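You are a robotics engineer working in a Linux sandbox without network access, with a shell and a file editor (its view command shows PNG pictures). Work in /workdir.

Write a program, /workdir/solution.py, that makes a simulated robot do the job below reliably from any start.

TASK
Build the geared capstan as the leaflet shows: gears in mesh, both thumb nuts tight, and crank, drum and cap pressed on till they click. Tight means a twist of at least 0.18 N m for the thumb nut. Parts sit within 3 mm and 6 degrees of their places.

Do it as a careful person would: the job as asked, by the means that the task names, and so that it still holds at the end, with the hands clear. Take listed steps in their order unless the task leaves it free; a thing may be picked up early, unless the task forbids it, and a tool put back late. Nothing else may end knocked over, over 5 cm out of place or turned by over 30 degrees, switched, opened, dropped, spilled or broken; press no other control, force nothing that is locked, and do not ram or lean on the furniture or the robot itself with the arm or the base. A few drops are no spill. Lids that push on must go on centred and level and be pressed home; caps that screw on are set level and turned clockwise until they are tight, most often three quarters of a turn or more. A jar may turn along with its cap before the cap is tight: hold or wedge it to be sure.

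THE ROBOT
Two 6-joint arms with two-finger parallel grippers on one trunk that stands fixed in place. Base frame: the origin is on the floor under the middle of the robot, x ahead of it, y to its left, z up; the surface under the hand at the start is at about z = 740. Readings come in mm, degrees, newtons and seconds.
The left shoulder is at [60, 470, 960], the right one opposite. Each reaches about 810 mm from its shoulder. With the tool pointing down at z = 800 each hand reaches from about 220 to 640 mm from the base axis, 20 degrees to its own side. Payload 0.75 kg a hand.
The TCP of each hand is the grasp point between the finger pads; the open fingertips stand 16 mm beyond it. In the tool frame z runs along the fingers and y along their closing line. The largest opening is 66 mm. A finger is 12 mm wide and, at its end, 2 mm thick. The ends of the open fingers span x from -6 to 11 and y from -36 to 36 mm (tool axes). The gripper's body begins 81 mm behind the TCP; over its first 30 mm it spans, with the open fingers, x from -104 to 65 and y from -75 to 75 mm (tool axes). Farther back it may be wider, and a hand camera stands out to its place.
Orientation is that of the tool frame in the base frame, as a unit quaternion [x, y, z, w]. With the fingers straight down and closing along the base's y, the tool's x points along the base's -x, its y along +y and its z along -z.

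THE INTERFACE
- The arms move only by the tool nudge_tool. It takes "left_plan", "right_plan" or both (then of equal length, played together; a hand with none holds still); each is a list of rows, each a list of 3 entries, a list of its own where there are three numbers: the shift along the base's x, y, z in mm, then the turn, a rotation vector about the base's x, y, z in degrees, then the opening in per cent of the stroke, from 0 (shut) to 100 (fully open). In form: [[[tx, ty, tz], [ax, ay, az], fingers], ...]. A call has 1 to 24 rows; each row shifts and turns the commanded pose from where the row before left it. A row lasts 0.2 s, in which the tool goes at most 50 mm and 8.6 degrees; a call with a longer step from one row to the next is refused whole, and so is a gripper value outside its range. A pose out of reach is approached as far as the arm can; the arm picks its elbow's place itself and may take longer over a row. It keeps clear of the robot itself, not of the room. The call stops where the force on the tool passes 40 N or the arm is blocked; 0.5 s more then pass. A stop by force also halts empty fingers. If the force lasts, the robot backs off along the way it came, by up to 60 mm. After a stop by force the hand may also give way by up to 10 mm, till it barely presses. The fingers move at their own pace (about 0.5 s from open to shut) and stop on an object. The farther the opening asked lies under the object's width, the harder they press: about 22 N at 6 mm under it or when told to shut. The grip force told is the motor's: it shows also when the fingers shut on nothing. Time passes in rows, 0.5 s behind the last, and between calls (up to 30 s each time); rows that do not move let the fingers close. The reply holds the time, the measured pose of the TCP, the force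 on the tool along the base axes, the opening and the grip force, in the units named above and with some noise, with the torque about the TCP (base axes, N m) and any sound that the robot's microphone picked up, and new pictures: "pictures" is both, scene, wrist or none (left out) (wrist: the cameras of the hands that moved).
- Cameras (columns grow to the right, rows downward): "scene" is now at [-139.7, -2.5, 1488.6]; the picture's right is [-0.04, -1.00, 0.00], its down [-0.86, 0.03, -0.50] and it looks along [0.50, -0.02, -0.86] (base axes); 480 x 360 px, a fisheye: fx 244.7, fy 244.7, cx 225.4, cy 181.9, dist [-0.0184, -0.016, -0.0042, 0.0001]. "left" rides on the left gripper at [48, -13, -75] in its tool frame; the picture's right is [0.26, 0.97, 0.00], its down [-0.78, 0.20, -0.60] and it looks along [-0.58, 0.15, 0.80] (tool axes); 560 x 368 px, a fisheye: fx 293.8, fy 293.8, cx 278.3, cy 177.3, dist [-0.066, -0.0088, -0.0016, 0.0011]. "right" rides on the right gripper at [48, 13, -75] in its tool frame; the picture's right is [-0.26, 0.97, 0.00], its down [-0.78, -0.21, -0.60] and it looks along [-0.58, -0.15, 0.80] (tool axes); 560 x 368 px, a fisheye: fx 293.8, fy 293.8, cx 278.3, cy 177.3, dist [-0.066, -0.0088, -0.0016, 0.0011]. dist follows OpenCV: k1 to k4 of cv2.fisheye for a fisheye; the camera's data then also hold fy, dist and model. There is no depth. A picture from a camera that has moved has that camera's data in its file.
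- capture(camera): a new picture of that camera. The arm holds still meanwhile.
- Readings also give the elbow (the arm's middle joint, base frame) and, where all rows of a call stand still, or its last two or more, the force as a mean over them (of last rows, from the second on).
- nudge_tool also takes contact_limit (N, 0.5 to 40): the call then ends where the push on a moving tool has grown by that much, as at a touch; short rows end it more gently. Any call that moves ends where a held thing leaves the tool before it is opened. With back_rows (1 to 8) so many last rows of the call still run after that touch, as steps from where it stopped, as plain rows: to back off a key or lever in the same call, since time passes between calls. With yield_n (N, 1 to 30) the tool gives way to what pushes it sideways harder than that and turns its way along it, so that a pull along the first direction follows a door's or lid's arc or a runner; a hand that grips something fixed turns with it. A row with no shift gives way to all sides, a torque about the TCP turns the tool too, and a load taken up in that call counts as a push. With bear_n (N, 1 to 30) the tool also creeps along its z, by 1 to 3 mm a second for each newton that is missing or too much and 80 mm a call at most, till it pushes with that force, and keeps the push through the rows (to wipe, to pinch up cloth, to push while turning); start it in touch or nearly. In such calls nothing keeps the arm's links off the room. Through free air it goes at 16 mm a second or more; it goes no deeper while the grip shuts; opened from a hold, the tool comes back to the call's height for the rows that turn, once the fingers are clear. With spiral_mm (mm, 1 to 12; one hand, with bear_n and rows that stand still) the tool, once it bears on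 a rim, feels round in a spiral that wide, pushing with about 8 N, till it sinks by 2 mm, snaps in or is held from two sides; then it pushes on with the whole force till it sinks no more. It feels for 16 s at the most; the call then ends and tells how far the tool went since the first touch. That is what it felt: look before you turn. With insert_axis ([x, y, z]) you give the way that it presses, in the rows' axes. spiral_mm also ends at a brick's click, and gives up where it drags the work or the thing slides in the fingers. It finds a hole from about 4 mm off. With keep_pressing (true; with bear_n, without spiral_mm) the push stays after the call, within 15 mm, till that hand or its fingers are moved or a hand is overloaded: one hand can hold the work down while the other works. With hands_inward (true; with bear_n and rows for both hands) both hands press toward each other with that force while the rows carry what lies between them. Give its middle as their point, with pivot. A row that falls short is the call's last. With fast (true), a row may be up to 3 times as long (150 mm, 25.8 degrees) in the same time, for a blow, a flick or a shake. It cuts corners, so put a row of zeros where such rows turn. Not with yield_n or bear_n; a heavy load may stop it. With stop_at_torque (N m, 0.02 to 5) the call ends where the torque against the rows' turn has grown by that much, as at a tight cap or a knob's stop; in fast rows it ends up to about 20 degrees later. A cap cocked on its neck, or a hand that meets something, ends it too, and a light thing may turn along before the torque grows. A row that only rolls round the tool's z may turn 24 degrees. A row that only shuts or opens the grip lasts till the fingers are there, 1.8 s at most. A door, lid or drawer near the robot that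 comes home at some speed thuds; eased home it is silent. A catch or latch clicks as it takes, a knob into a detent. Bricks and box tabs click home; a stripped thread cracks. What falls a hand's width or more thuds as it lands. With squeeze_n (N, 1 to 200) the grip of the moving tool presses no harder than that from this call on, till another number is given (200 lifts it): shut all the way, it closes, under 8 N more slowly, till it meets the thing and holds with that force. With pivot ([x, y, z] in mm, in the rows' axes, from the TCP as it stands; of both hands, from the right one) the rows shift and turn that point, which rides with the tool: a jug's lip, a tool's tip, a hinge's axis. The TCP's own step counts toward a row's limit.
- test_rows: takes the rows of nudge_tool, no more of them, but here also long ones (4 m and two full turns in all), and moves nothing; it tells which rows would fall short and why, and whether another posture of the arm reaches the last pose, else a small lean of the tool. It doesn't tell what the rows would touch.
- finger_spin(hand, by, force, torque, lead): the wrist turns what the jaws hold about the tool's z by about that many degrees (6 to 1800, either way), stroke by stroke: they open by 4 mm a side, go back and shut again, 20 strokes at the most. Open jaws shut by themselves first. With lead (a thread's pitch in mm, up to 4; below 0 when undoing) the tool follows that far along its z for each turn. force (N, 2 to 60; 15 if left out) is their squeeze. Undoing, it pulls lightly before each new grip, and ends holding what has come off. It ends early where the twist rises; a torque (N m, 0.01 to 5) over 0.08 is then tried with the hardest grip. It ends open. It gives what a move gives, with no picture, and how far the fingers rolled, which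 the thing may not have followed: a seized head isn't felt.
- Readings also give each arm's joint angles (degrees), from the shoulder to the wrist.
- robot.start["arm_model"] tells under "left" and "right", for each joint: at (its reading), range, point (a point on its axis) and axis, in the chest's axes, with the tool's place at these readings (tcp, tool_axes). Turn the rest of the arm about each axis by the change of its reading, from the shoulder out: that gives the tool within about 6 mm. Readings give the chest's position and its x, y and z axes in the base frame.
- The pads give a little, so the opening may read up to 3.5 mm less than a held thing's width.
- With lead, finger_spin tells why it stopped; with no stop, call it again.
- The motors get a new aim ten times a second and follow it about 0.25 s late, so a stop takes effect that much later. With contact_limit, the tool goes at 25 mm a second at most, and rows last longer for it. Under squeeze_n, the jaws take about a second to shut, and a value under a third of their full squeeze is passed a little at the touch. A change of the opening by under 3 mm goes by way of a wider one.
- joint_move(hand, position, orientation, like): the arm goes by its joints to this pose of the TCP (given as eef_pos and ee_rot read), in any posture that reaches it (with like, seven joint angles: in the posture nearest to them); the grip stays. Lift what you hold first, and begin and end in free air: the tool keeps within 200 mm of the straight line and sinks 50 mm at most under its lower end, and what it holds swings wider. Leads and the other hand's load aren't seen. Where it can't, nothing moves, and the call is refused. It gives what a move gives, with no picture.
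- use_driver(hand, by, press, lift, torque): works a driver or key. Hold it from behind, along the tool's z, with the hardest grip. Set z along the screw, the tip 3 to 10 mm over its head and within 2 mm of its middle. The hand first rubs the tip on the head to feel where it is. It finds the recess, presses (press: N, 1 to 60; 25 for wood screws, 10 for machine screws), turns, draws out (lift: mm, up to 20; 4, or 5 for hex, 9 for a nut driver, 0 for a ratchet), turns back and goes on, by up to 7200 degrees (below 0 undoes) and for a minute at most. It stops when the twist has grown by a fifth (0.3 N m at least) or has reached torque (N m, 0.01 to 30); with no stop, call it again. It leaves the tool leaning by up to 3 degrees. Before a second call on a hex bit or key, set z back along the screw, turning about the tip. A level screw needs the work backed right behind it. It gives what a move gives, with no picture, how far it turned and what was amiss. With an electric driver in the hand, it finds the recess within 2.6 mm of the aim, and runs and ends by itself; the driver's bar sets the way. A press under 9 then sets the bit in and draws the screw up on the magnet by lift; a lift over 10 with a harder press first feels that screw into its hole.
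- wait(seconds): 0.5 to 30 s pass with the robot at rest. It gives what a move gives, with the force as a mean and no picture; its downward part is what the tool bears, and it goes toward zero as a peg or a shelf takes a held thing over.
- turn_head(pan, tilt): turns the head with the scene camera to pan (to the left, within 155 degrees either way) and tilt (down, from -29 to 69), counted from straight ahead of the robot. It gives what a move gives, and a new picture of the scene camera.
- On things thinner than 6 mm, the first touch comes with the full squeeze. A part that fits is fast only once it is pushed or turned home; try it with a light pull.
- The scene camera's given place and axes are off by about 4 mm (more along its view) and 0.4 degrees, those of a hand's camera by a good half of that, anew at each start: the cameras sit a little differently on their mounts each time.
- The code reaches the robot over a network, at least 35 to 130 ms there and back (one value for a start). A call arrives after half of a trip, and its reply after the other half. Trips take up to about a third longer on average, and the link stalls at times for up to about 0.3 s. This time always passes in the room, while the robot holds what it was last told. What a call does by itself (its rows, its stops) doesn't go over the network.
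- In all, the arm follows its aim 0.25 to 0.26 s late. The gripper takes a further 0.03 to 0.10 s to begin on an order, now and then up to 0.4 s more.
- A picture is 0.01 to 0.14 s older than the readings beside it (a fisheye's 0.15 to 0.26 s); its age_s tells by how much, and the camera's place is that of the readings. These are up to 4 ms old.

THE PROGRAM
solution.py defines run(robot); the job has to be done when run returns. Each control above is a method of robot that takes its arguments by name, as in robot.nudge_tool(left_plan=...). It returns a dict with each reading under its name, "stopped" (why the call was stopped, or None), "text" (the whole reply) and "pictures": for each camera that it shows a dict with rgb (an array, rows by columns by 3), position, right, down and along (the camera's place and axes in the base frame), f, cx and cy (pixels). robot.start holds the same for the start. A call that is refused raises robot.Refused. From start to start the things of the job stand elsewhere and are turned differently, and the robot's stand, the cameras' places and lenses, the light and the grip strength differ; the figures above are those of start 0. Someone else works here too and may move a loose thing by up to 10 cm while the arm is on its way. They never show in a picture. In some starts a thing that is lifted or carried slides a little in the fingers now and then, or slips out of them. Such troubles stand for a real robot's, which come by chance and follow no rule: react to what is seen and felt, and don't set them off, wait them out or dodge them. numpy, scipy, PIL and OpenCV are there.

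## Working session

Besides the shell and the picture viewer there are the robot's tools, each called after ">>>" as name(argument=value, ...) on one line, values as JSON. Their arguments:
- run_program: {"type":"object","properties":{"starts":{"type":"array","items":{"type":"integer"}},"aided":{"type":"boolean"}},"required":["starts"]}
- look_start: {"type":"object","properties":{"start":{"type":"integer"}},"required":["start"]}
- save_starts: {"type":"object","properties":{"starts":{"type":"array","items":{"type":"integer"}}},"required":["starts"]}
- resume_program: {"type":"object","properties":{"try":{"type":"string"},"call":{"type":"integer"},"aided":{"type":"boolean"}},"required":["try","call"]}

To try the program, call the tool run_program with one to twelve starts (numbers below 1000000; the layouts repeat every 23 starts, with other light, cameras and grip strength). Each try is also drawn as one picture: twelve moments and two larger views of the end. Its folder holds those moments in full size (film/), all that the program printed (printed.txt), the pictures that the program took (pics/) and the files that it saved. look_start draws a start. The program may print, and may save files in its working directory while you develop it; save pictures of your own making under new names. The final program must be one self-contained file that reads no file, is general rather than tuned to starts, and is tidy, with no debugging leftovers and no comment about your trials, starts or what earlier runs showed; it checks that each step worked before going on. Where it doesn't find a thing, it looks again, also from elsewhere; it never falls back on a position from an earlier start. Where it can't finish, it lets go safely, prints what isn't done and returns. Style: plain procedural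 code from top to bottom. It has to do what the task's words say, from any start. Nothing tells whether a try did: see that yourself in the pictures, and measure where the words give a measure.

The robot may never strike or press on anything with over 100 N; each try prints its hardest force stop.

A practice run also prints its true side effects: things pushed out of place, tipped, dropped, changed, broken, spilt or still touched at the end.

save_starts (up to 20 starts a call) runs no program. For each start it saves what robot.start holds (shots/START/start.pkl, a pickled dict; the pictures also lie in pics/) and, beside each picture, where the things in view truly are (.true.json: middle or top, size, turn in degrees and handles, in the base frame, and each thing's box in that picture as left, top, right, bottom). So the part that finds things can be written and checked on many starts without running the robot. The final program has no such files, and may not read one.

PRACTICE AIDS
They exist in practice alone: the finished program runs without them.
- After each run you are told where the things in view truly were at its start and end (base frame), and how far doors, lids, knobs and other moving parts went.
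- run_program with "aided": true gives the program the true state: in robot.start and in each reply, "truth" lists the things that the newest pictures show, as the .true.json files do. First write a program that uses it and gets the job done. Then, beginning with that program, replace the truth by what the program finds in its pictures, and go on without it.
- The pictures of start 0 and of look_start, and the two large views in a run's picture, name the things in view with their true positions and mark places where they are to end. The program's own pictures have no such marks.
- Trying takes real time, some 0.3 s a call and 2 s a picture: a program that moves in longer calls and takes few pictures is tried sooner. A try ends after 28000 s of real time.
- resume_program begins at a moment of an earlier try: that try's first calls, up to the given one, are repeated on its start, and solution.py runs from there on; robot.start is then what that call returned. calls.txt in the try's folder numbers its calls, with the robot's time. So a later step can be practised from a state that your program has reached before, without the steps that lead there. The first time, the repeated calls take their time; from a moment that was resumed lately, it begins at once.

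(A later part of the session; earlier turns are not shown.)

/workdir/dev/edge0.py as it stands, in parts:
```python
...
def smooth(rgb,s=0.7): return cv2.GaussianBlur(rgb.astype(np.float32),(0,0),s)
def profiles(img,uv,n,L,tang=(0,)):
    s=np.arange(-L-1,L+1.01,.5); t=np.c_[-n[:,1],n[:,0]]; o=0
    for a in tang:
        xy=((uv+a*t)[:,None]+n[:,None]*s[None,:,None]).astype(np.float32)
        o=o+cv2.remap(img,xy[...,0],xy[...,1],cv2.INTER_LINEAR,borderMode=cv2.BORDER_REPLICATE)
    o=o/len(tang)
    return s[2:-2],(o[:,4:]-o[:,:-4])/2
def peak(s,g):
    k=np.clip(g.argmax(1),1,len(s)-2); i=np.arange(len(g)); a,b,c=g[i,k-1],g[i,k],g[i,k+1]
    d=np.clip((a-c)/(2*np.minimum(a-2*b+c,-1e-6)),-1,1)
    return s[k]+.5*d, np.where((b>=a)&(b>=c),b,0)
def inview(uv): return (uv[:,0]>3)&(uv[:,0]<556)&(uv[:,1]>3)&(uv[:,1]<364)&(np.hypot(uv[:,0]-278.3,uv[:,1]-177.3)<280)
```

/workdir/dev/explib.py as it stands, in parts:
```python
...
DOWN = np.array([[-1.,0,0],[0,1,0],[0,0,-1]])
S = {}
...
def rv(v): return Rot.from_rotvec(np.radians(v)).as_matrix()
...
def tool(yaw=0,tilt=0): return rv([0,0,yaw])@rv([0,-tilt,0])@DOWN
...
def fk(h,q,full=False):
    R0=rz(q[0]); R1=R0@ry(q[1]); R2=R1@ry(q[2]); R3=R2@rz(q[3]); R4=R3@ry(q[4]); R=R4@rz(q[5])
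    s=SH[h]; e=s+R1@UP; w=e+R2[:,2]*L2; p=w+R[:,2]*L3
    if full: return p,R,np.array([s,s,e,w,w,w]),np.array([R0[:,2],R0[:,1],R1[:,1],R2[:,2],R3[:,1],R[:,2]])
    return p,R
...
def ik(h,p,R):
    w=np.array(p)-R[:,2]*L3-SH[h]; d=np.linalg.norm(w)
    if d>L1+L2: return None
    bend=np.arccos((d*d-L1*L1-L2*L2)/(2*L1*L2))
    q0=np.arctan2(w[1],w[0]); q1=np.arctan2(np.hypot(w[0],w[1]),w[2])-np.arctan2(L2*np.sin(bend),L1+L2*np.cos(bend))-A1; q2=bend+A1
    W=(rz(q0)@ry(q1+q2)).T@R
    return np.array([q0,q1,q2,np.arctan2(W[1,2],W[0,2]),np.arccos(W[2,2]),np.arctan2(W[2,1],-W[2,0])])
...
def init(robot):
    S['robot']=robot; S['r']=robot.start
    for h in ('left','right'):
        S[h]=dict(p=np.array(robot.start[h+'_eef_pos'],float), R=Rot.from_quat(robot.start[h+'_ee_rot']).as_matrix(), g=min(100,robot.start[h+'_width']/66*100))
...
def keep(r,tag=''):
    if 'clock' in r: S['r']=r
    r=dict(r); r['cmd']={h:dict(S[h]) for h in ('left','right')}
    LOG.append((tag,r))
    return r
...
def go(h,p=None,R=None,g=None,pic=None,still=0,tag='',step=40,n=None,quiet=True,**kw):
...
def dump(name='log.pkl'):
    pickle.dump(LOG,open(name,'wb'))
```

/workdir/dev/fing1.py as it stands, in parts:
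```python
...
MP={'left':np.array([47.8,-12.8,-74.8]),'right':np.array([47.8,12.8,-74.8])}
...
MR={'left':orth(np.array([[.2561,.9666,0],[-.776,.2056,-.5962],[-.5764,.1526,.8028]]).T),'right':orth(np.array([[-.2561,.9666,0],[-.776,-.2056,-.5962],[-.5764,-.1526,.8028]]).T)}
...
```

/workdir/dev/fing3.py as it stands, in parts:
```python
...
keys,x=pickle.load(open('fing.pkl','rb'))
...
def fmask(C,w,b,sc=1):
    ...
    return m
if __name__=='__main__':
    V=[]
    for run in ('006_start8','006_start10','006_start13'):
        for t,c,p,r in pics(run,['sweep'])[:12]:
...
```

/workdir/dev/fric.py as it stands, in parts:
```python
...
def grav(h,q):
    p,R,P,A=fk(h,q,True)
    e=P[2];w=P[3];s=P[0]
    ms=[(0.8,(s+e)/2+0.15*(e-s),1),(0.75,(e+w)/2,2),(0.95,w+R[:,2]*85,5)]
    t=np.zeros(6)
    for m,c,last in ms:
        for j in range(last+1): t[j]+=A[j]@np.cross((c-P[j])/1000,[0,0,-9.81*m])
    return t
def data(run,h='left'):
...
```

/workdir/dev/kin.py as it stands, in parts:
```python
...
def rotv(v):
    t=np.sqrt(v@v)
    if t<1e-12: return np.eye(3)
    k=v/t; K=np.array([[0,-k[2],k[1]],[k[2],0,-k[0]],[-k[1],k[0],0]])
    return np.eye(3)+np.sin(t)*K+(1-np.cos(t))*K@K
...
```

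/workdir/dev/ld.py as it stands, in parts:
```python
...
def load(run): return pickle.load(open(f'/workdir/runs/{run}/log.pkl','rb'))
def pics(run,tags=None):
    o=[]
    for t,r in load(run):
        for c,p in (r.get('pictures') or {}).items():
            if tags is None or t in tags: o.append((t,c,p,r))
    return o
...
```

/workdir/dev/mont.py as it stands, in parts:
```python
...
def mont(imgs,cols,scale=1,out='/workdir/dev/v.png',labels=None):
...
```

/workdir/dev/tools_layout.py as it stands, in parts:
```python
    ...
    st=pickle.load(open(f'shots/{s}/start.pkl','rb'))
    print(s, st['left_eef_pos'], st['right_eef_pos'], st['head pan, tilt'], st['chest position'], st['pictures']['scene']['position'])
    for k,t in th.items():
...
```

View /workdir/dev/v.png

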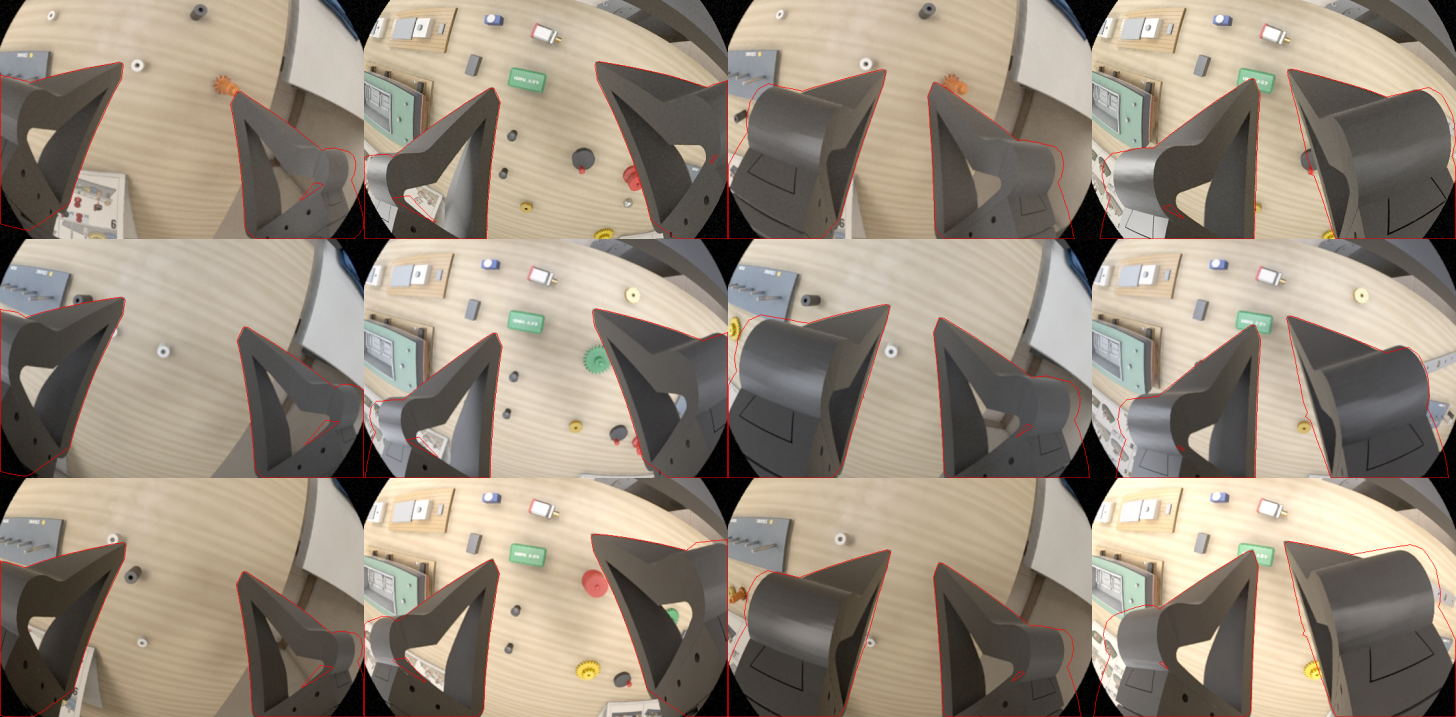

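```bash
cd /workdir/dev; cat > ba1.py <<'E'
from fing3 import *
from scipy.sparse import lil_matrix
B=np.array([26.8,-55.6,6.8,8.4,23,19,5,28.2,26.7])
# plate frame: origin middle on table, axes as base; params
names='hx hy th dotx doty dotr y0 y1 y2 y3 y4 y5 h0 h1 h2 h3 h4 h5 r ch'.split()
g0=np.array([42,120,10,-33,80,4, 100,54,18,-18,-54,-100, 70,46,52,52,46,70,3,1.])
O=np.array([445,100,740.])
def model(g,c,c0):
    hx,hy,th=g[:3]; P=[];T=[];N=[];K=[]
    def line(a,b,n,out,k,lo=.04,hi=.96):
        a=np.array(a,float);b=np.array(b,float);t=np.linspace(lo,hi,n)[:,None]
        P.append(a+t*(b-a));T.append(np.tile((b-a)/np.linalg.norm(b-a),(n,1)));N.append(np.tile(out,(n,1)));K.append(np.full(n,k))
    for s in (-1,1):
        z=0 if s*c0[0]>g0[0] else th; line([s*hx,-hy,z],[s*hx,hy,z],50,[s,0,0],0 if z else 4)
        z=0 if s*c0[1]>g0[1] else th; line([-hx,s*hy,z],[hx,s*hy,z],20,[0,s,0],0 if z else 4)
    a=np.linspace(0,2*np.pi,12,endpoint=False); u=np.c_[np.cos(a),np.sin(a),0*a]
    P.append(u*g[5]+[g[3],g[4],th]);T.append(np.c_[-u[:,1],u[:,0],0*a]);N.append(u);K.append(np.full(12,1))
    for i in range(6):
        y,h,r=g[6+i],g[12+i],g[18]; d=c[:2]-[0,y]; D=np.linalg.norm(d); az=np.arctan2(d[1],d[0]); b=np.arccos(min(1,r/D))
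        for s in (-1,1):
            u=np.array([np.cos(az+s*b),np.sin(az+s*b),0]); line(u*r+[0,y,th+2],u*r+[0,y,h-2],8,u,2)
        a=az+np.pi+np.linspace(-.9,.9,5); u=np.c_[np.cos(a),np.sin(a),0*a]
        el=np.arctan2(c0[2]-g0[12+i],np.linalg.norm(c0[:2]-[0,g0[6+i]]))
        P.append(u*(r-g[19])+[0,y,h] if el<np.pi/4 else u*r+[0,y,h-g[19]]);T.append(np.c_[-u[:,1],u[:,0],0*a]);N.append(u);K.append(np.full(5,3))
    return np.vstack(P),np.vstack(T),np.vstack(N),np.concatenate(K)
class View: pass
def setcam(v,x,intr):
    v.C.R=rotv(np.radians(x[3:]))@v.R0; v.C.p=v.p0+x[:3]; v.C.f=293.8*(1+intr[0]/100); v.C.c=np.array([278.3,177.3])+intr[1:3]; v.C.k=np.array([-0.066+intr[3]/100,-0.0088,-0.0016,0.0011])
def proj(v,g,normals=False):
    P,T,N,K=model(g,v.C.p-O,v.p0-O); P=P+O; uv=v.C.proj(P)
    if not normals: return uv
    t=v.C.proj(P+T*.1)-uv; n=np.c_[-t[:,1],t[:,0]]; n/=np.linalg.norm(n,axis=1)[:,None]+1e-9
    n*=np.sign(((v.C.proj(P+.1*N)-uv)*n).sum(1))[:,None]
    return uv,n,K
def measure(v,g,L,pins):
    uv,n,K=proj(v,g,True); s,gr=profiles(v.img,uv,n,L,(-1,0,1))
    sc=np.where(((K==0)|(K==4))[:,None],gr@[1,0,-.4],np.where((K==1)[:,None],-gr@[1,.5,-1],np.linalg.norm(gr,axis=2)))
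    d,m=peak(s,sc); q=uv+n*d[:,None]; okk=inview(q)&(m>np.where((K==2)|(K==3),5,6))
    i=np.clip(np.round(q).astype(int),0,[559,367]); okk&=v.mask[i[:,1],i[:,0]]==0
    w=okk*np.where((K==2)|(K==3),.5*pins,1.)
    v.obs=(q,n,w,K)
if __name__=='__main__':
  V=[];runs=('006_start8','006_start10','006_start13')
  for ri,run in enumerate(runs):
    for t,c,p,r in pics(run,['plate']):
        v=View(); v.ri=ri; v.r=r; k=keys.index((run,c)); m=x[18+7*k:25+7*k]; C=Cam(p); C.p=MP[c]+m[:3]; C.R=rv(m[3:6])@MR[c]
        v.mp,v.mR=C.p,C.R
        v.mask=cv2.dilate(fmask(C,66,B),np.ones((9,9),np.uint8)); v.C=C
        R=Rot.from_quat(r['left_ee_rot']).as_matrix(); v.p0=r['left_eef_pos']+R@v.mp; v.R0=R@v.mR; v.img=smooth(p['rgb']); v.x=np.zeros(6); V.append(v)
  g=g0.copy(); intr=np.zeros((3,5))
  def r1(v,x,g,it): setcam(v,x,it); q,n,w,K=v.obs; return (((proj(v,g)-q)*n).sum(1)+it[4]*((K==0)|(K==4)))*w
  for v in V:
    for L in (16,12,8,4,3):
        setcam(v,v.x,intr[0]); measure(v,g,L,L<5)
        v.x=least_squares(lambda x:np.r_[r1(v,x,g,intr[0]),x/[8,8,8,3,3,3]],v.x,loss='cauchy',f_scale=L/6).x
  ng=len(g)
  for it in range(4):
    for v in V: setcam(v,v.x,intr[v.ri]); measure(v,g,3 if it<2 else 2,1)
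    sg=np.r_[.3,.3,np.full(ng-2,5.)]
    def res(z):
        g=z[:ng]; I=z[ng:ng+15].reshape(3,5); X=z[ng+15:].reshape(-1,6)
        return np.concatenate([np.r_[r1(v,xx,g,I[v.ri]),xx/[30,30,30,10,10,10]] for v,xx in zip(V,X)]+[(g-g0)/sg,I.ravel()/5])
    z=np.r_[g,intr.ravel(),np.ravel([v.x for v in V])]; n1=len(V[0].obs[0])+6
    Sp=lil_matrix((n1*len(V)+ng+15,len(z)))
    for i,v in enumerate(V): Sp[i*n1:(i+1)*n1,:ng]=1; Sp[i*n1:(i+1)*n1,ng+5*v.ri:ng+5*v.ri+5]=1; Sp[i*n1:(i+1)*n1,ng+15+6*i:ng+21+6*i]=1
    for j in range(ng+15): Sp[n1*len(V)+j,j]=1
    from scipy.optimize._numdiff import approx_derivative,group_columns
    Sp=Sp.tocsc(); grp=group_columns(Sp)
    for k in range(3):
        f=res(z); J=approx_derivative(res,z,method='2-point',abs_step=1e-4,sparsity=(Sp,grp)).toarray(); w=1/(1+(f/.4)**2); w[-ng-15:]=1
        H=J.T@(J*w[:,None]); z=z-np.linalg.solve(H,J.T@(w*f))
    g=z[:ng]; intr=z[ng:ng+15].reshape(3,5)
    for v,xx in zip(V,z[ng+15:].reshape(-1,6)): v.x=xx
    print(np.median(np.abs(f[f!=0])))
  print(dict(zip(names,g.round(2).tolist()))); print(intr)
  sd=np.sqrt(np.diag(np.linalg.inv(H)))*.35
  print('sd',sd[:ng+15])
  out=[]
  for i,v in enumerate(V):
    setcam(v,v.x,intr[v.ri]); R=v.C.R@v.mR.T; p=v.C.p-R@v.mp
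    out.append((v.ri,v.r,p,R,sd[ng+15+6*i:ng+21+6*i]))
    if v.ri==0: print(i,np.round(v.r['left_eef_pos']),'dp',p-v.r['left_eef_pos'],'dr',v.x[3:],'sd',out[-1][4])
  pickle.dump(out,open('ba1.pkl','wb'))
  ims=[]
  for v in V[1::8]:
    im=np.ascontiguousarray(v.C.rgb[...,::-1]); uv=proj(v,g)
    for u,w in zip(uv,v.obs[2]): cv2.circle(im,tuple(np.round(u*16).astype(int)),8,(0,0,255) if w else (255,0,0),-1,cv2.LINE_AA,4)
    ims.append(im[:260])
  mont(ims,3,.95)
E
time python3 ba1.py
```

```text
0.10638093621203655
0.10406796947467942
0.09880899882828792
0.09966664787477011
{'hx': 41.86, 'hy': 120.1, 'th': 8.59, 'dotx': -35.01, 'doty': 80.56, 'dotr': 3.46, 'y0': 100.29, 'y1': 54.04, 'y2': 18.02, 'y3': -17.99, 'y4': -54.08, 'y5': -100.16, 'h0': 67.59, 'h1': 45.43, 'h2': 50.48, 'h3': 50.27, 'h4': 45.19, 'h5': 67.72, 'r': 2.77, 'ch': 1.13}
[[-0.08  0.57 -0.4  -0.02 -0.14]
 [-0.56 -0.   -0.74 -0.06  0.  ]
 [-0.11  0.47 -0.19 -0.02 -0.17]]
sd [0.05 0.1  0.13 0.04 0.08 0.01 0.11 0.07 0.05 0.05 0.07 0.11 0.22 0.22 0.22 0.22 0.22 0.2  0.01 0.18 0.14 0.36 0.38 0.09 0.07 0.15 0.4  0.39 0.1  0.07 0.14 0.36 0.38
 0.09 0.07]
0 [437. 104. 898.] dp [ 3.32 -0.79 -5.33] dr [ 1.93 -1.63 -2.23] sd [0.43 0.36 0.39 0.1  0.12 0.06]
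1 [437. 172. 852.] dp [ 2.54  0.02 -5.09] dr [ 2.05 -1.48 -2.6 ] sd [0.32 0.26 0.34 0.09 0.11 0.05]
2 [436.  53. 857.] dp [ 2.21 -0.49 -5.92] dr [ 1.84 -2.1  -2.07] sd [0.35 0.28 0.34 0.1  0.11 0.06]
3 [437. 112. 859.] dp [ 2.43 -2.05 -5.93] dr [ 2.02 -1.69 -2.27] sd [0.39 0.3  0.37 0.09 0.13 0.06]
4 [436. 132. 840.] dp [ 0.97 -2.31 -6.5 ] dr [ 1.76 -1.75 -2.46] sd [0.29 0.28 0.34 0.08 0.11 0.04]
5 [438. 104. 859.] dp [ 2.07  0.88 -6.31] dr [ 1.95 -1.92 -2.44] sd [0.35 0.31 0.38 0.1  0.12 0.05]
6 [430. 114. 842.] dp [ 2.72 -4.14 -3.01] dr [ 2.26 -1.76 -2.48] sd [0.27 0.22 0.29 0.06 0.09 0.08]
7 [427. 170. 855.] dp [ 1.33 -5.56 -3.46] dr [ 2.22 -1.69 -2.88] sd [0.32 0.28 0.36 0.07 0.11 0.1 ]
8 [448.  55. 858.] dp [-0.48 -4.41 -4.76] dr [ 2.02 -1.99 -2.61] sd [0.39 0.36 0.65 0.14 0.12 0.12]
9 [331. 131. 895.] dp [ 2.38 -0.81 -5.79] dr [ 1.74 -2.02 -2.54] sd [0.57 0.8  0.74 0.15 0.16 0.12]
10 [301. 299. 952.] dp [ 1.57  0.37 -8.4 ] dr [ 1.72 -2.1  -2.63] sd [0.77 0.63 1.25 0.12 0.18 0.09]
11 [495. 250. 879.] dp [-2.08 -6.92 -0.85] dr [ 3.15 -1.83 -2.18] sd [0.49 0.38 0.6  0.11 0.15 0.06]
12 [478. 102. 918.] dp [-2.8  -1.1  -6.42] dr [ 1.65 -1.94 -1.57] sd [0.64 0.53 0.55 0.12 0.16 0.07]
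13 [478. 149. 908.] dp [-2.16 -0.92 -5.69] dr [ 1.83 -1.94 -2.14] sd [0.58 0.48 0.48 0.12 0.15 0.08]
14 [442. 103. 894.] dp [ 1.15 -3.21 -7.55] dr [ 1.66 -1.67 -2.09] sd [0.5  0.47 0.46 0.11 0.14 0.05]
15 [440. 103. 888.] dp [ 3.36 -0.53 -5.37] dr [ 2.1  -1.75 -2.2 ] sd [0.39 0.34 0.38 0.1  0.11 0.05]
16 [438. 105. 869.] dp [ 3.14 -0.94 -5.53] dr [ 2.06 -1.68 -2.28] sd [0.33 0.28 0.35 0.09 0.1  0.06]
17 [438. 103. 859.] dp [ 2.92 -0.73 -5.69] dr [ 1.97 -1.75 -2.37] sd [0.3  0.26 0.34 0.09 0.1  0.05]
18 [439. 104. 859.] dp [ 3.09 -0.58 -5.79] dr [ 1.88 -1.7  -2.32] sd [0.3  0.26 0.34 0.09 0.1  0.05]
19 [437. 104. 870.] dp [ 3.   -1.07 -5.59] dr [ 2.11 -1.73 -2.29] sd [0.35 0.29 0.35 0.09 0.11 0.06]
20 [440. 101. 874.] dp [ 3.12 -0.73 -5.23] dr [ 1.89 -1.71 -2.33] sd [0.34 0.3  0.36 0.09 0.1  0.06]
21 [435. 105. 855.] dp [ 2.8  -0.59 -5.89] dr [ 1.97 -1.62 -2.38] sd [0.3  0.25 0.34 0.09 0.1  0.05]
22 [437. 104. 857.] dp [ 2.59 -0.42 -5.65] dr [ 1.94 -1.73 -2.39] sd [0.3  0.25 0.34 0.09 0.1  0.05]
23 [437. 104. 858.] dp [ 2.73 -0.5  -5.79] dr [ 1.9  -1.67 -2.23] sd [0.31 0.25 0.34 0.09 0.1  0.05]
real	0m39.834s
user	0m40.650s
sys	0m0.922s
```

View /workdir/dev/v.png

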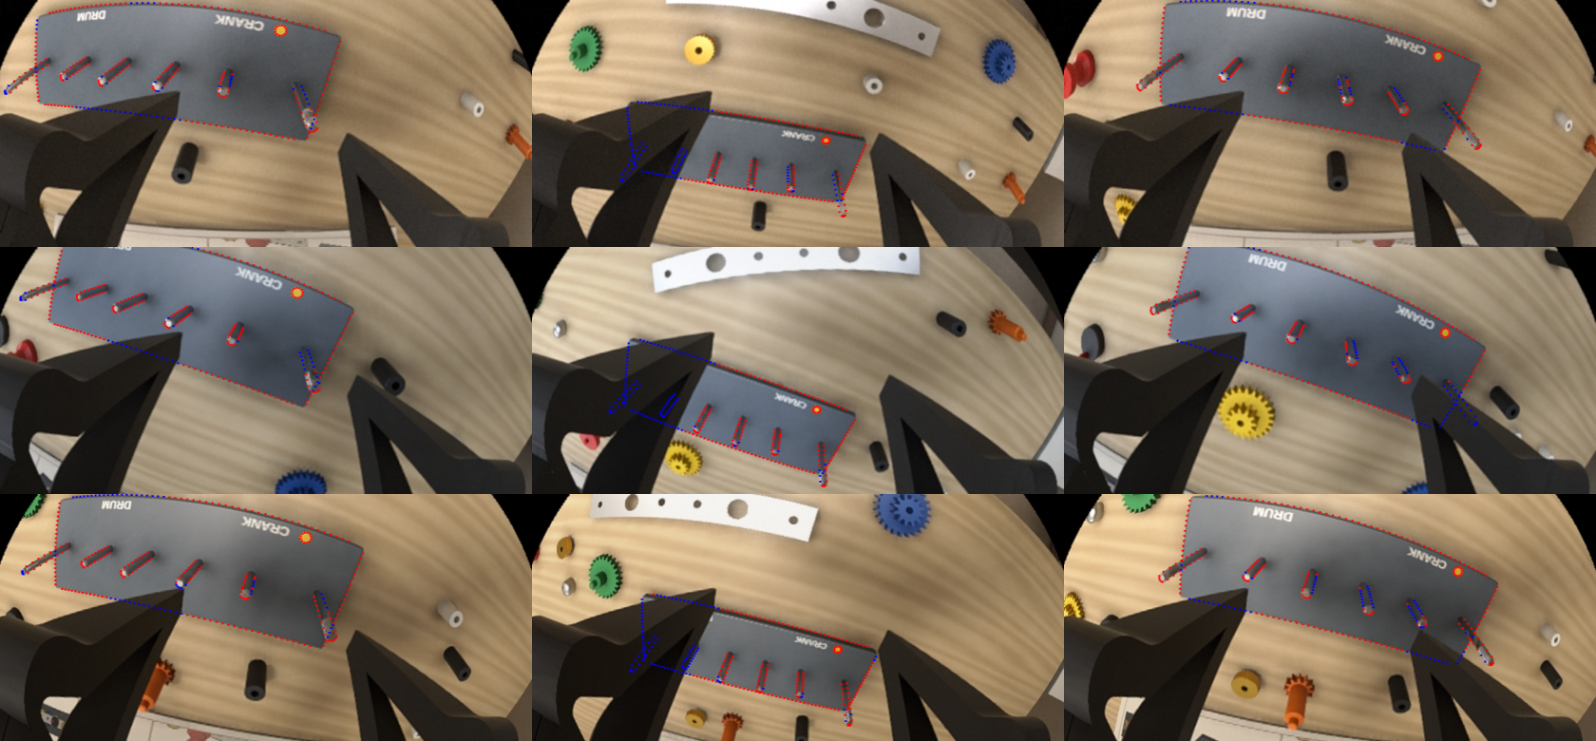

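```bash
cd /workdir/dev; cat > hid1.py <<'E'
from fric import *
from scipy.optimize import least_squares
out=pickle.load(open('ba1.pkl','rb')); h='left'
for ri in range(3):
    D=[o for i,o in enumerate([o for o in out if o[0]==ri])]
    Q=[ik(h,o[1][h+'_eef_pos'],Rot.from_quat(o[1][h+'_ee_rot']).as_matrix()) for o in D]; G=[grav(h,q) for q in Q]
    for nm,use in (('offs',dict(o=1)),('offs+mount',dict(o=1,m=1)),('offs+mount+z',dict(o=1,m=1,z=1)),('offs+sag+mount',dict(o=1,s=1,m=1,z=1)),('base+mount',dict(b=1,m=1)),('all',dict(o=1,s=1,m=1,b=1,z=1))):
        sg=np.r_[np.full(6,3. if 'o' in use else 1e-4),np.full(6,1. if 's' in use else 1e-4),np.array([2,2,2,.3,.3,.3])*(1 if 'm' in use else 1e-4),np.array([10,10,10,3,3,3])*(1 if 'b' in use else 1e-4)]
        if 'z' in use and 'b' not in use: sg[18:21]=[.5,.5,2]
        def res(u,raw=False):
            x=u*sg; o=[]
            for q,g,d in zip(Q,G,D):
                p,R=fk(h,q+np.radians(x[:6]+x[6:12]*g)); p=p+R@x[12:15]; R=R@rv(x[15:18])
                B=rv(x[21:24]); p=B@(p-[445,100,800])+[445,100,800]+x[18:21]; R=B@R
                e=np.r_[p-d[2],np.degrees(Rot.from_matrix(R@d[3].T).as_rotvec())]; o.append(e if raw else e/d[4])
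            return np.array(o) if raw else np.r_[np.ravel(o),u]
        s=least_squares(res,np.zeros(24),loss='soft_l1'); e=res(s.x,True); x=s.x*sg
        print(ri,nm,round(s.cost),'p75',np.percentile(np.abs(e),75,axis=0),'|',x[sg>.01])
E
python3 hid1.py
```

```text
0 offs 196 p75 [1.71 0.89 0.79 0.31 0.21 0.13] | [-0.83  1.02 -0.71  2.71 -0.18  0.73]
0 offs+mount 130 p75 [0.49 0.49 0.62 0.15 0.23 0.11] | [-0.9   0.44 -0.16  2.49 -0.25  0.7  -2.08  0.17  2.63 -0.28 -0.05  0.01]
0 offs+mount+z 123 p75 [0.64 0.44 0.67 0.13 0.23 0.11] | [-0.78  0.05 -0.26  2.5   0.22  0.83 -2.16  0.21  0.75 -0.27 -0.02  0.01 -0.51 -1.15 -6.02]
0 offs+sag+mount 113 p75 [0.49 0.34 0.61 0.11 0.15 0.11] | [-0.8  -0.89  1.6   2.53  0.53  0.82  0.    0.11 -0.61  0.25  0.49 -0.   -2.17  0.27  1.76 -0.26  0.01  0.01 -1.12 -0.71 -6.37]
0 base+mount 228 p75 [1.4  1.82 1.55 0.14 0.25 0.25] | [-2.59 -0.62 -1.13 -0.09 -0.02  0.9   2.04  1.76 -6.79  1.82 -1.7  -1.41]
0 all 95 p75 [0.6  0.38 0.53 0.13 0.25 0.1 ] | [ -0.63  -0.94   0.7    2.14   0.39   1.22  -0.     0.07  -0.31   0.11   0.03  -0.    -2.21   0.19   0.66  -0.16   0.03   0.01  -1.39   0.13 -10.79   0.62  -0.03   0.15]
1 offs 315 p75 [1.34 1.68 0.47 0.14 0.17 0.08] | [ 2.15 -0.27  1.   -5.3  -1.   -2.13]
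1 offs+mount 267 p75 [0.63 0.45 0.74 0.13 0.18 0.08] | [ 2.01 -0.75  1.12 -5.26 -0.64 -2.29 -1.94  0.22  3.68  0.04 -0.04 -0.02]
1 offs+mount+z 264 p75 [0.84 0.49 0.72 0.13 0.16 0.08] | [ 1.98 -0.51  0.74 -5.27 -0.5  -2.33 -2.02  0.18  2.75  0.02 -0.03 -0.02 -0.73  0.94 -0.73]
1 offs+sag+mount 259 p75 [0.78 0.56 0.51 0.1  0.14 0.08] | [ 1.99 -1.4   0.85 -5.28 -0.28 -2.34 -0.    0.06  0.01 -0.01 -0.38 -0.   -1.99  0.17  1.65  0.01 -0.02 -0.02 -0.1   0.28 -4.42]
1 base+mount 667 p75 [3.45 4.23 3.15 0.2  0.25 0.69] | [-0.42  1.68  5.53 -0.1   0.03 -1.59 -1.95 -2.82  3.95 -3.92  3.22  4.28]
1 all 256 p75 [0.77 0.55 0.4  0.1  0.16 0.08] | [  1.77  -2.38   1.28  -5.23  -0.09  -2.47  -0.     0.08  -0.15  -0.42  -0.45   0.    -2.04   0.17   1.17  -0.02  -0.03  -0.02  -0.62   3.02 -12.73   0.42   0.58   0.12]
2 offs 292 p75 [1.87 2.19 0.79 0.25 0.37 0.16] | [ 0.16 -0.7   1.89 -1.77 -3.43  0.07]
2 offs+mount 212 p75 [0.66 1.59 0.77 0.15 0.29 0.11] | [ 0.11 -1.47  2.02 -1.95 -2.82  0.05 -1.86  0.1   6.44 -0.2  -0.13  0.  ]
2 offs+mount+z 177 p75 [0.81 0.5  0.41 0.11 0.19 0.13] | [ 0.64 -0.19 -0.05 -1.93 -2.08  0.54 -2.04  0.07  1.97 -0.18 -0.07  0.01 -7.85  0.3  -3.2 ]
2 offs+sag+mount 173 p75 [0.71 0.57 0.3  0.11 0.19 0.14] | [ 0.6  -1.12  0.17 -1.92 -1.8   0.49  0.    0.06 -0.04  0.06  0.   -0.   -2.02  0.03  1.28 -0.18 -0.04  0.   -7.06  0.02 -6.75]
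2 base+mount 347 p75 [1.57 2.14 1.97 0.15 0.31 0.29] | [-2.16  1.2   0.39 -0.19  0.05  0.37 -1.97 -9.38 -2.11 -2.91 -0.51  1.07]
2 all 155 p75 [0.8  0.57 0.35 0.13 0.2  0.12] | [ 0.18 -1.01  0.05 -2.   -1.6   0.63  0.    0.07 -0.1   0.14 -0.21 -0.   -2.1   0.04  0.26 -0.16 -0.    0.01 -4.73  3.67 -8.32  0.07 -0.08  0.55]
```

```bash
cd /workdir
cat > dev/exp4.py <<'E'
def tr(r,name):
    for t in r.get('truth') or []:
        if name in t['name']: print('   ',t['name'],t['centre'],t['yaw'],t['tilt'])
def run(robot):
    init(robot)
    go('right',[250,-350,1050],DOWN)
    go('left',[445,200,860],tool(-90),g=50)
    r=go('left',[447,200,795],still=2,pic='wrist',quiet=False); tr(r,'plate')
    r=go('left',g=0,still=3,pic='wrist',quiet=False); tr(r,'plate')
    for i in range(4):
        r=go('left',S['left']['p']+[0,10,0],n=2,still=2,pic='wrist',quiet=False); tr(r,'plate')
    for i in range(3):
        r=go('left',S['left']['p']+[0,0,8],n=2,still=2,pic='wrist',quiet=False); tr(r,'plate')
    go('left',S['left']['p']+[0,0,-28],n=5)
    go('left',g=60,still=2)
    r=go('left',S['left']['p']+[0,0,80],pic='wrist'); tr(r,'plate')
    dump()
E
cat dev/explib.py dev/exp4.py > solution.py
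```

```text
(no output)
```

>>> run_program(starts=[9], aided=true)

```text
start 9: the program ran to its end; ended at 22 s after 14 calls; force stops 0; side effects: none; picture: runs/007_start9/film.png
truly, at the start (base frame, mm): drive pinion middle [599.0, 80.0, 766.0], turned -143.0 degrees; double gear middle [384.0, 366.0, 750.0], turned -48.0 degrees; double gear middle [309.0, -92.0, 750.0], turned 174.0 degrees; output gear middle [544.0, -83.0, 755.0], turned -48.0 degrees; short spacer middle [339.0, 94.0, 745.0], turned -101.0 degrees; long spacer middle [274.0, 324.0, 751.0], turned 159.0 degrees; bridge pillar middle [647.0, 307.0, 757.0], turned -96.0 degrees; bridge pillar middle [265.0, 369.0, 757.0], turned -38.0 degrees; bridge bar middle [271.0, 171.0, 744.0], turned -91.0 degrees; thumb nut middle [355.0, -164.0, 747.0], turned -158.0 degrees; thumb nut middle [244.0, -82.0, 747.0], turned -165.0 degrees; hand crank middle [416.0, -103.0, 754.0], turned -101.0 degrees; capstan drum middle [536.0, -160.0, 763.0], turned 116.0 degrees; drum cap middle [418.0, -331.0, 748.0], turned 167.0 degrees; capstan bedplate middle [445.0, 100.0, 775.0], turned -90.0 degrees; launch battery middle [345.0, -370.0, 750.0], turned -86.0 degrees
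truly, at the end (base frame, mm): double gear middle [384.0, 366.0, 750.0], turned -48.0 degrees; double gear middle [309.0, -92.0, 750.0], turned 174.0 degrees; output gear middle [544.0, -83.0, 755.0], turned -48.0 degrees; short spacer middle [339.0, 94.0, 745.0], turned -101.0 degrees; long spacer middle [274.0, 324.0, 751.0], turned 159.0 degrees; bridge pillar middle [647.0, 307.0, 757.0], turned -96.0 degrees; bridge pillar middle [265.0, 369.0, 757.0], turned -38.0 degrees; bridge bar middle [271.0, 171.0, 744.0], turned -91.0 degrees; thumb nut middle [355.0, -164.0, 747.0], turned -158.0 degrees; thumb nut middle [244.0, -82.0, 747.0], turned -165.0 degrees; hand crank middle [416.0, -103.0, 754.0], turned -101.0 degrees; capstan drum middle [536.0, -160.0, 763.0], turned 116.0 degrees; drum cap middle [418.0, -331.0, 748.0], turned 167.0 degrees; capstan bedplate middle [441.0, 135.0, 775.0], turned -90.0 degrees; launch motor middle [270.0, -361.0, 750.0], turned -96.0 degrees; steering servo middle [265.0, -450.0, 753.0], turned -82.0 degrees
 l t 6.3 p [444.6 197.7 800.3] err [-2.4 -2.3  5.3] aerr [-0.4  1.4  0.2] F [1.5, -1.2, 2.9] w 33.0 0.0 
    capstan bedplate [445.0, 100.0, 775.0] -90.0 0
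 l t 7.9 p [444.7 197.9 799.6] err [-2.3 -2.1  4.6] aerr [-0.4  1.2  0.2] F [4.3, -3.5, 5.3] w 5.4 30.1 
    capstan bedplate [445.0, 100.0, 775.0] -90.0 0
 l t 9.3 p [444.6 198.2 799.7] err [ -2.4 -11.8   4.7] aerr [-1.1  0.8 -0.6] F [10.2, -11.2, 2.9] w 5.4 30.1 
    capstan bedplate [445.0, 100.0, 775.0] -90.0 0
 l t 10.6 p [442.7 200.  799.9] err [ -4.3 -20.    4.9] aerr [-1.7  0.4 -1.3] F [12.0, -15.4, -0.4] w 5.4 30.2 
    capstan bedplate [444.0, 102.0, 775.0] -89.0 0
 l t 12.0 p [439.9 204.  799.8] err [ -7.1 -26.    4.8] aerr [-1.9  0.6 -1.8] F [12.0, -17.6, 0.8] w 5.4 30.2 
    capstan bedplate [443.0, 105.0, 775.0] -89.0 0
 l t 13.4 p [437.1 211.1 799.1] err [ -9.9 -28.9   4.1] aerr [-1.9  0.8 -2.1] F [10.5, -18.3, -0.3] w 5.4 30.4 
    capstan bedplate [441.0, 112.0, 775.0] -88.0 0
 l t 14.8 p [435.5 218.6 799.4] err [-11.5 -21.4  -3.6] aerr [-1.3  1.8 -1.8] F [7.8, -13.6, -6.1] w 5.4 29.6 
    capstan bedplate [439.0, 119.0, 775.0] -88.0 0
 l t 16.2 p [434.9 226.4 799.8] err [-12.1 -13.6 -11.2] aerr [-0.5  2.6 -1.2] F [8.8, -10.7, -11.6] w 5.8 30.2 
    capstan bedplate [438.0, 127.0, 775.0] -88.0 0
 l t 17.6 p [433.8 232.2 801.9] err [-13.2  -7.8 -17.1] aerr [ 0.2  3.5 -0.8] F [5.0, -8.5, -15.2] w 5.8 29.4 
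    capstan bedplate [437.0, 133.0, 776.0] -88.0 2
    capstan bedplate [441.0, 135.0, 775.0] -90.0 0
```

```bash
cd /workdir/dev
cat > fric4.py <<'E'
from fric import *
from scipy.optimize import least_squares
h='left'
for run in ('006_start8','006_start10','006_start13'):
    Ls=[r for t,r in load(run) if 'clock' in r][19:]
    QM=np.array([ik(h,r[h+'_eef_pos'],Rot.from_quat(r[h+'_ee_rot']).as_matrix()) for r in Ls]); G=np.array([grav(h,q) for q in QM])
    D=np.degrees(np.diff(QM,axis=0)); mv=np.abs(D)>.3; sg=np.sign(D)
    def res(x,raw=False):
        E=np.array([np.degrees(ik(h,r['cmd'][h]['p']+x[:3],rv(x[3:6])@r['cmd'][h]['R'])-q) for r,q in zip(Ls,QM)])[1:]
        g=G[1:]; pred=sg*(x[6:12]+x[12:18]*np.abs(g))+x[18:24]*g
        e=(E-pred)*mv
        return e if raw else np.r_[e.ravel(),x[12:]*.2]
    s=least_squares(res,np.zeros(24),loss='soft_l1',f_scale=.1); x=s.x; e=res(x,True)
    print(run,'off',x[:6],'\n a',x[6:12],'c',x[12:18],'sag',x[18:],'\n res',np.array([np.percentile(np.abs(e[mv[:,j],j]),80) for j in range(6)]))
print(G.min(0),G.max(0))
for q,g in list(zip(QM,G))[::25]: p,R,P,A=fk(h,q,True); print(g,np.hypot(*(P[3]-P[0])[:2]),np.hypot(*(P[2]-P[0])[:2]),np.hypot(*(p-P[0])[:2]))
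E
python3 fric4.py
```

```text
006_start8 off [ 0.49  0.8   7.4  -0.87 -0.56 -0.1 ] 
 a [ 0.18  0.13 -0.29  0.14  0.16  0.31] c [ 0.    0.08  0.24  0.09 -0.76 -0.  ] sag [ 0.   -0.15 -0.07 -0.13 -0.91  0.  ] 
 res [0.18 0.19 0.33 0.25 0.31 0.36]
006_start10 off [ 1.5  -1.09  9.1  -0.89 -0.9  -0.07] 
 a [ 0.32  0.14 -0.2   0.12  0.14  0.36] c [-0.    0.07  0.2   0.43 -0.23  0.  ] sag [ 0.   -0.15 -0.15 -1.12 -1.09  0.  ] 
 res [0.24 0.21 0.44 0.27 0.38 0.38]
006_start13 off [ 1.47 -0.33  7.81 -0.78 -0.9  -0.1 ] 
 a [0.29 0.09 0.18 0.09 0.04 0.3 ] c [-0.    0.08  0.06  0.24 -0.4  -0.  ] sag [ 0.   -0.14 -0.12 -0.42 -1.37  0.  ] 
 res [0.19 0.23 0.43 0.33 0.42 0.34]
[ 0.    3.82  2.89 -0.22 -0.06 -0.  ] [0.   9.66 3.87 0.07 0.38 0.  ]
[ 0.    8.88  3.82  0.   -0.   -0.  ] 526.1575563388653 232.40959812095946 526.1470516880239
[ 0.    8.98  3.78  0.    0.01 -0.  ] 528.81680141723 238.97333878594608 531.0770377261665
[ 0.    9.07  3.74 -0.04  0.   -0.  ] 532.2091540276925 244.66659405895675 533.6566124391226
[ 0.    4.17  3.12 -0.    0.01 -0.  ] 287.71784418956656 47.92907516056152 289.25511231437207
[ 0.    3.91  2.94 -0.04  0.03 -0.  ] 268.3620385582584 44.55048892207343 276.1702554584762
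```

```bash
cd /workdir; cat > dev/exp5.py <<'E'
def run(robot):
    init(robot)
    go('right',[250,-350,1050],DOWN)
    h='left'
    for base in ([440,100,860],[330,250,850]):
        go(h,base,tool(-45),still=3)
        q=ik(h,S[h]['p'],S[h]['R']); out=[]
        for sgn,n in ((1,26),(-1,34),(1,30)):
            for i in range(n):
                q=q+np.radians(np.array([.04,.1,-.1,.05,.05,.05])*sgn)
                go(h,*fk(h,q),tag='ramp')
            for k in range(3): keep(robot.wait(seconds=2),'wait')
    dump()
E
cat dev/explib.py dev/exp5.py > solution.py
```

```text
(no output)
```

>>> run_program(starts=[6], aided=true)

```text
start 6: the program ran to its end; ended at 204 s after 201 calls; force stops 0; side effects: none; picture: runs/008_start6/film.png
truly, at the start (base frame, mm): drive pinion middle [565.0, 445.0, 766.0], turned -111.0 degrees; double gear middle [387.0, 557.0, 750.0], turned 18.0 degrees; double gear middle [674.0, 244.0, 750.0], turned 24.0 degrees; output gear middle [586.0, -147.0, 755.0], turned 128.0 degrees; short spacer middle [594.0, 564.0, 745.0], turned 12.0 degrees; long spacer middle [614.0, 383.0, 751.0], turned -173.0 degrees; bridge pillar middle [473.0, 307.0, 757.0], turned -90.0 degrees; bridge pillar middle [710.0, 331.0, 757.0], turned -18.0 degrees; bridge bar middle [413.0, 228.0, 744.0], turned 92.0 degrees; thumb nut middle [425.0, -202.0, 747.0], turned -110.0 degrees; thumb nut middle [589.0, -30.0, 747.0], turned 77.0 degrees; hand crank middle [647.0, 51.0, 754.0], turned 4.0 degrees; capstan drum middle [453.0, -29.0, 763.0], turned 129.0 degrees; drum cap middle [654.0, -54.0, 748.0], turned -131.0 degrees; capstan bedplate middle [545.0, 200.0, 775.0], turned -90.0 degrees; launch motor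 middle [370.0, -261.0, 750.0], turned -96.0 degrees
truly, at the end (base frame, mm): drive pinion middle [565.0, 445.0, 766.0], turned -111.0 degrees; double gear middle [387.0, 557.0, 750.0], turned 18.0 degrees; double gear middle [674.0, 244.0, 750.0], turned 24.0 degrees; output gear middle [586.0, -147.0, 755.0], turned 128.0 degrees; short spacer middle [594.0, 564.0, 745.0], turned 12.0 degrees; long spacer middle [614.0, 383.0, 751.0], turned -173.0 degrees; bridge pillar middle [473.0, 307.0, 757.0], turned -90.0 degrees; bridge pillar middle [710.0, 331.0, 757.0], turned -18.0 degrees; bridge bar middle [413.0, 228.0, 744.0], turned 92.0 degrees; thumb nut middle [425.0, -202.0, 747.0], turned -110.0 degrees; hand crank middle [647.0, 51.0, 754.0], turned 4.0 degrees; capstan drum middle [453.0, -29.0, 763.0], turned 129.0 degrees; drum cap middle [654.0, -54.0, 748.0], turned -131.0 degrees; capstan bedplate middle [545.0, 200.0, 775.0], turned -90.0 degrees; steering servo middle [365.0, -350.0, 753.0], turned -82.0 degrees; launch motor middle [370.0, -261.0, 750.0], turned -96.0 degrees
```

```bash
cd /workdir/dev; cat > plot.py <<'E'
import cv2,numpy as np
def plot(series,w=480,h=300,title=''):
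    im=np.full((h,w,3),255,np.uint8); X=np.concatenate([s[0] for s in series]); Y=np.concatenate([s[1] for s in series])
    x0,x1,y0,y1=X.min(),X.max()+1e-9,Y.min(),Y.max()+1e-9
    for k,s in enumerate(series):
        p=np.c_[(np.array(s[0])-x0)/(x1-x0)*(w-50)+45,h-20-(np.array(s[1])-y0)/(y1-y0)*(h-40)].astype(np.int32); c=[(200,0,0),(0,0,220),(0,150,0),(0,140,200),(150,0,150),(0,0,0)][k%6]
        cv2.polylines(im,[p],False,c,1,cv2.LINE_AA)
        for q in p: cv2.circle(im,tuple(q.tolist()),1,c,-1)
    for t,xy in ((f'{y1:.2f}',(0,24)),(f'{y0:.2f}',(0,h-20)),(f'{x0:.2f}',(45,h-4)),(f'{x1:.2f}',(w-50,h-4)),(title,(100,12))): cv2.putText(im,t,xy,0,.4,(0,0,0),1,cv2.LINE_AA)
    return im
E
python3 - <<'E'
from fric import *; from plot import *; from mont import *
import glob
run=sorted(glob.glob('../runs/*_start6'))[-1].split('/')[-1]
D=[d for d in data(run) if d[0] in('ramp','wait')]
n=len(D)//2; ims=[]
for j in range(6):
    ims.append(plot([(np.degrees([d[2][j]-P[0][2][j] for d in P]),np.degrees([d[1][j]-P[0][2][j] for d in P])) for P in (D[:n],D[n:])],title=f'joint {j}'))
mont(ims,3)
E
```

```text
(no output)
```

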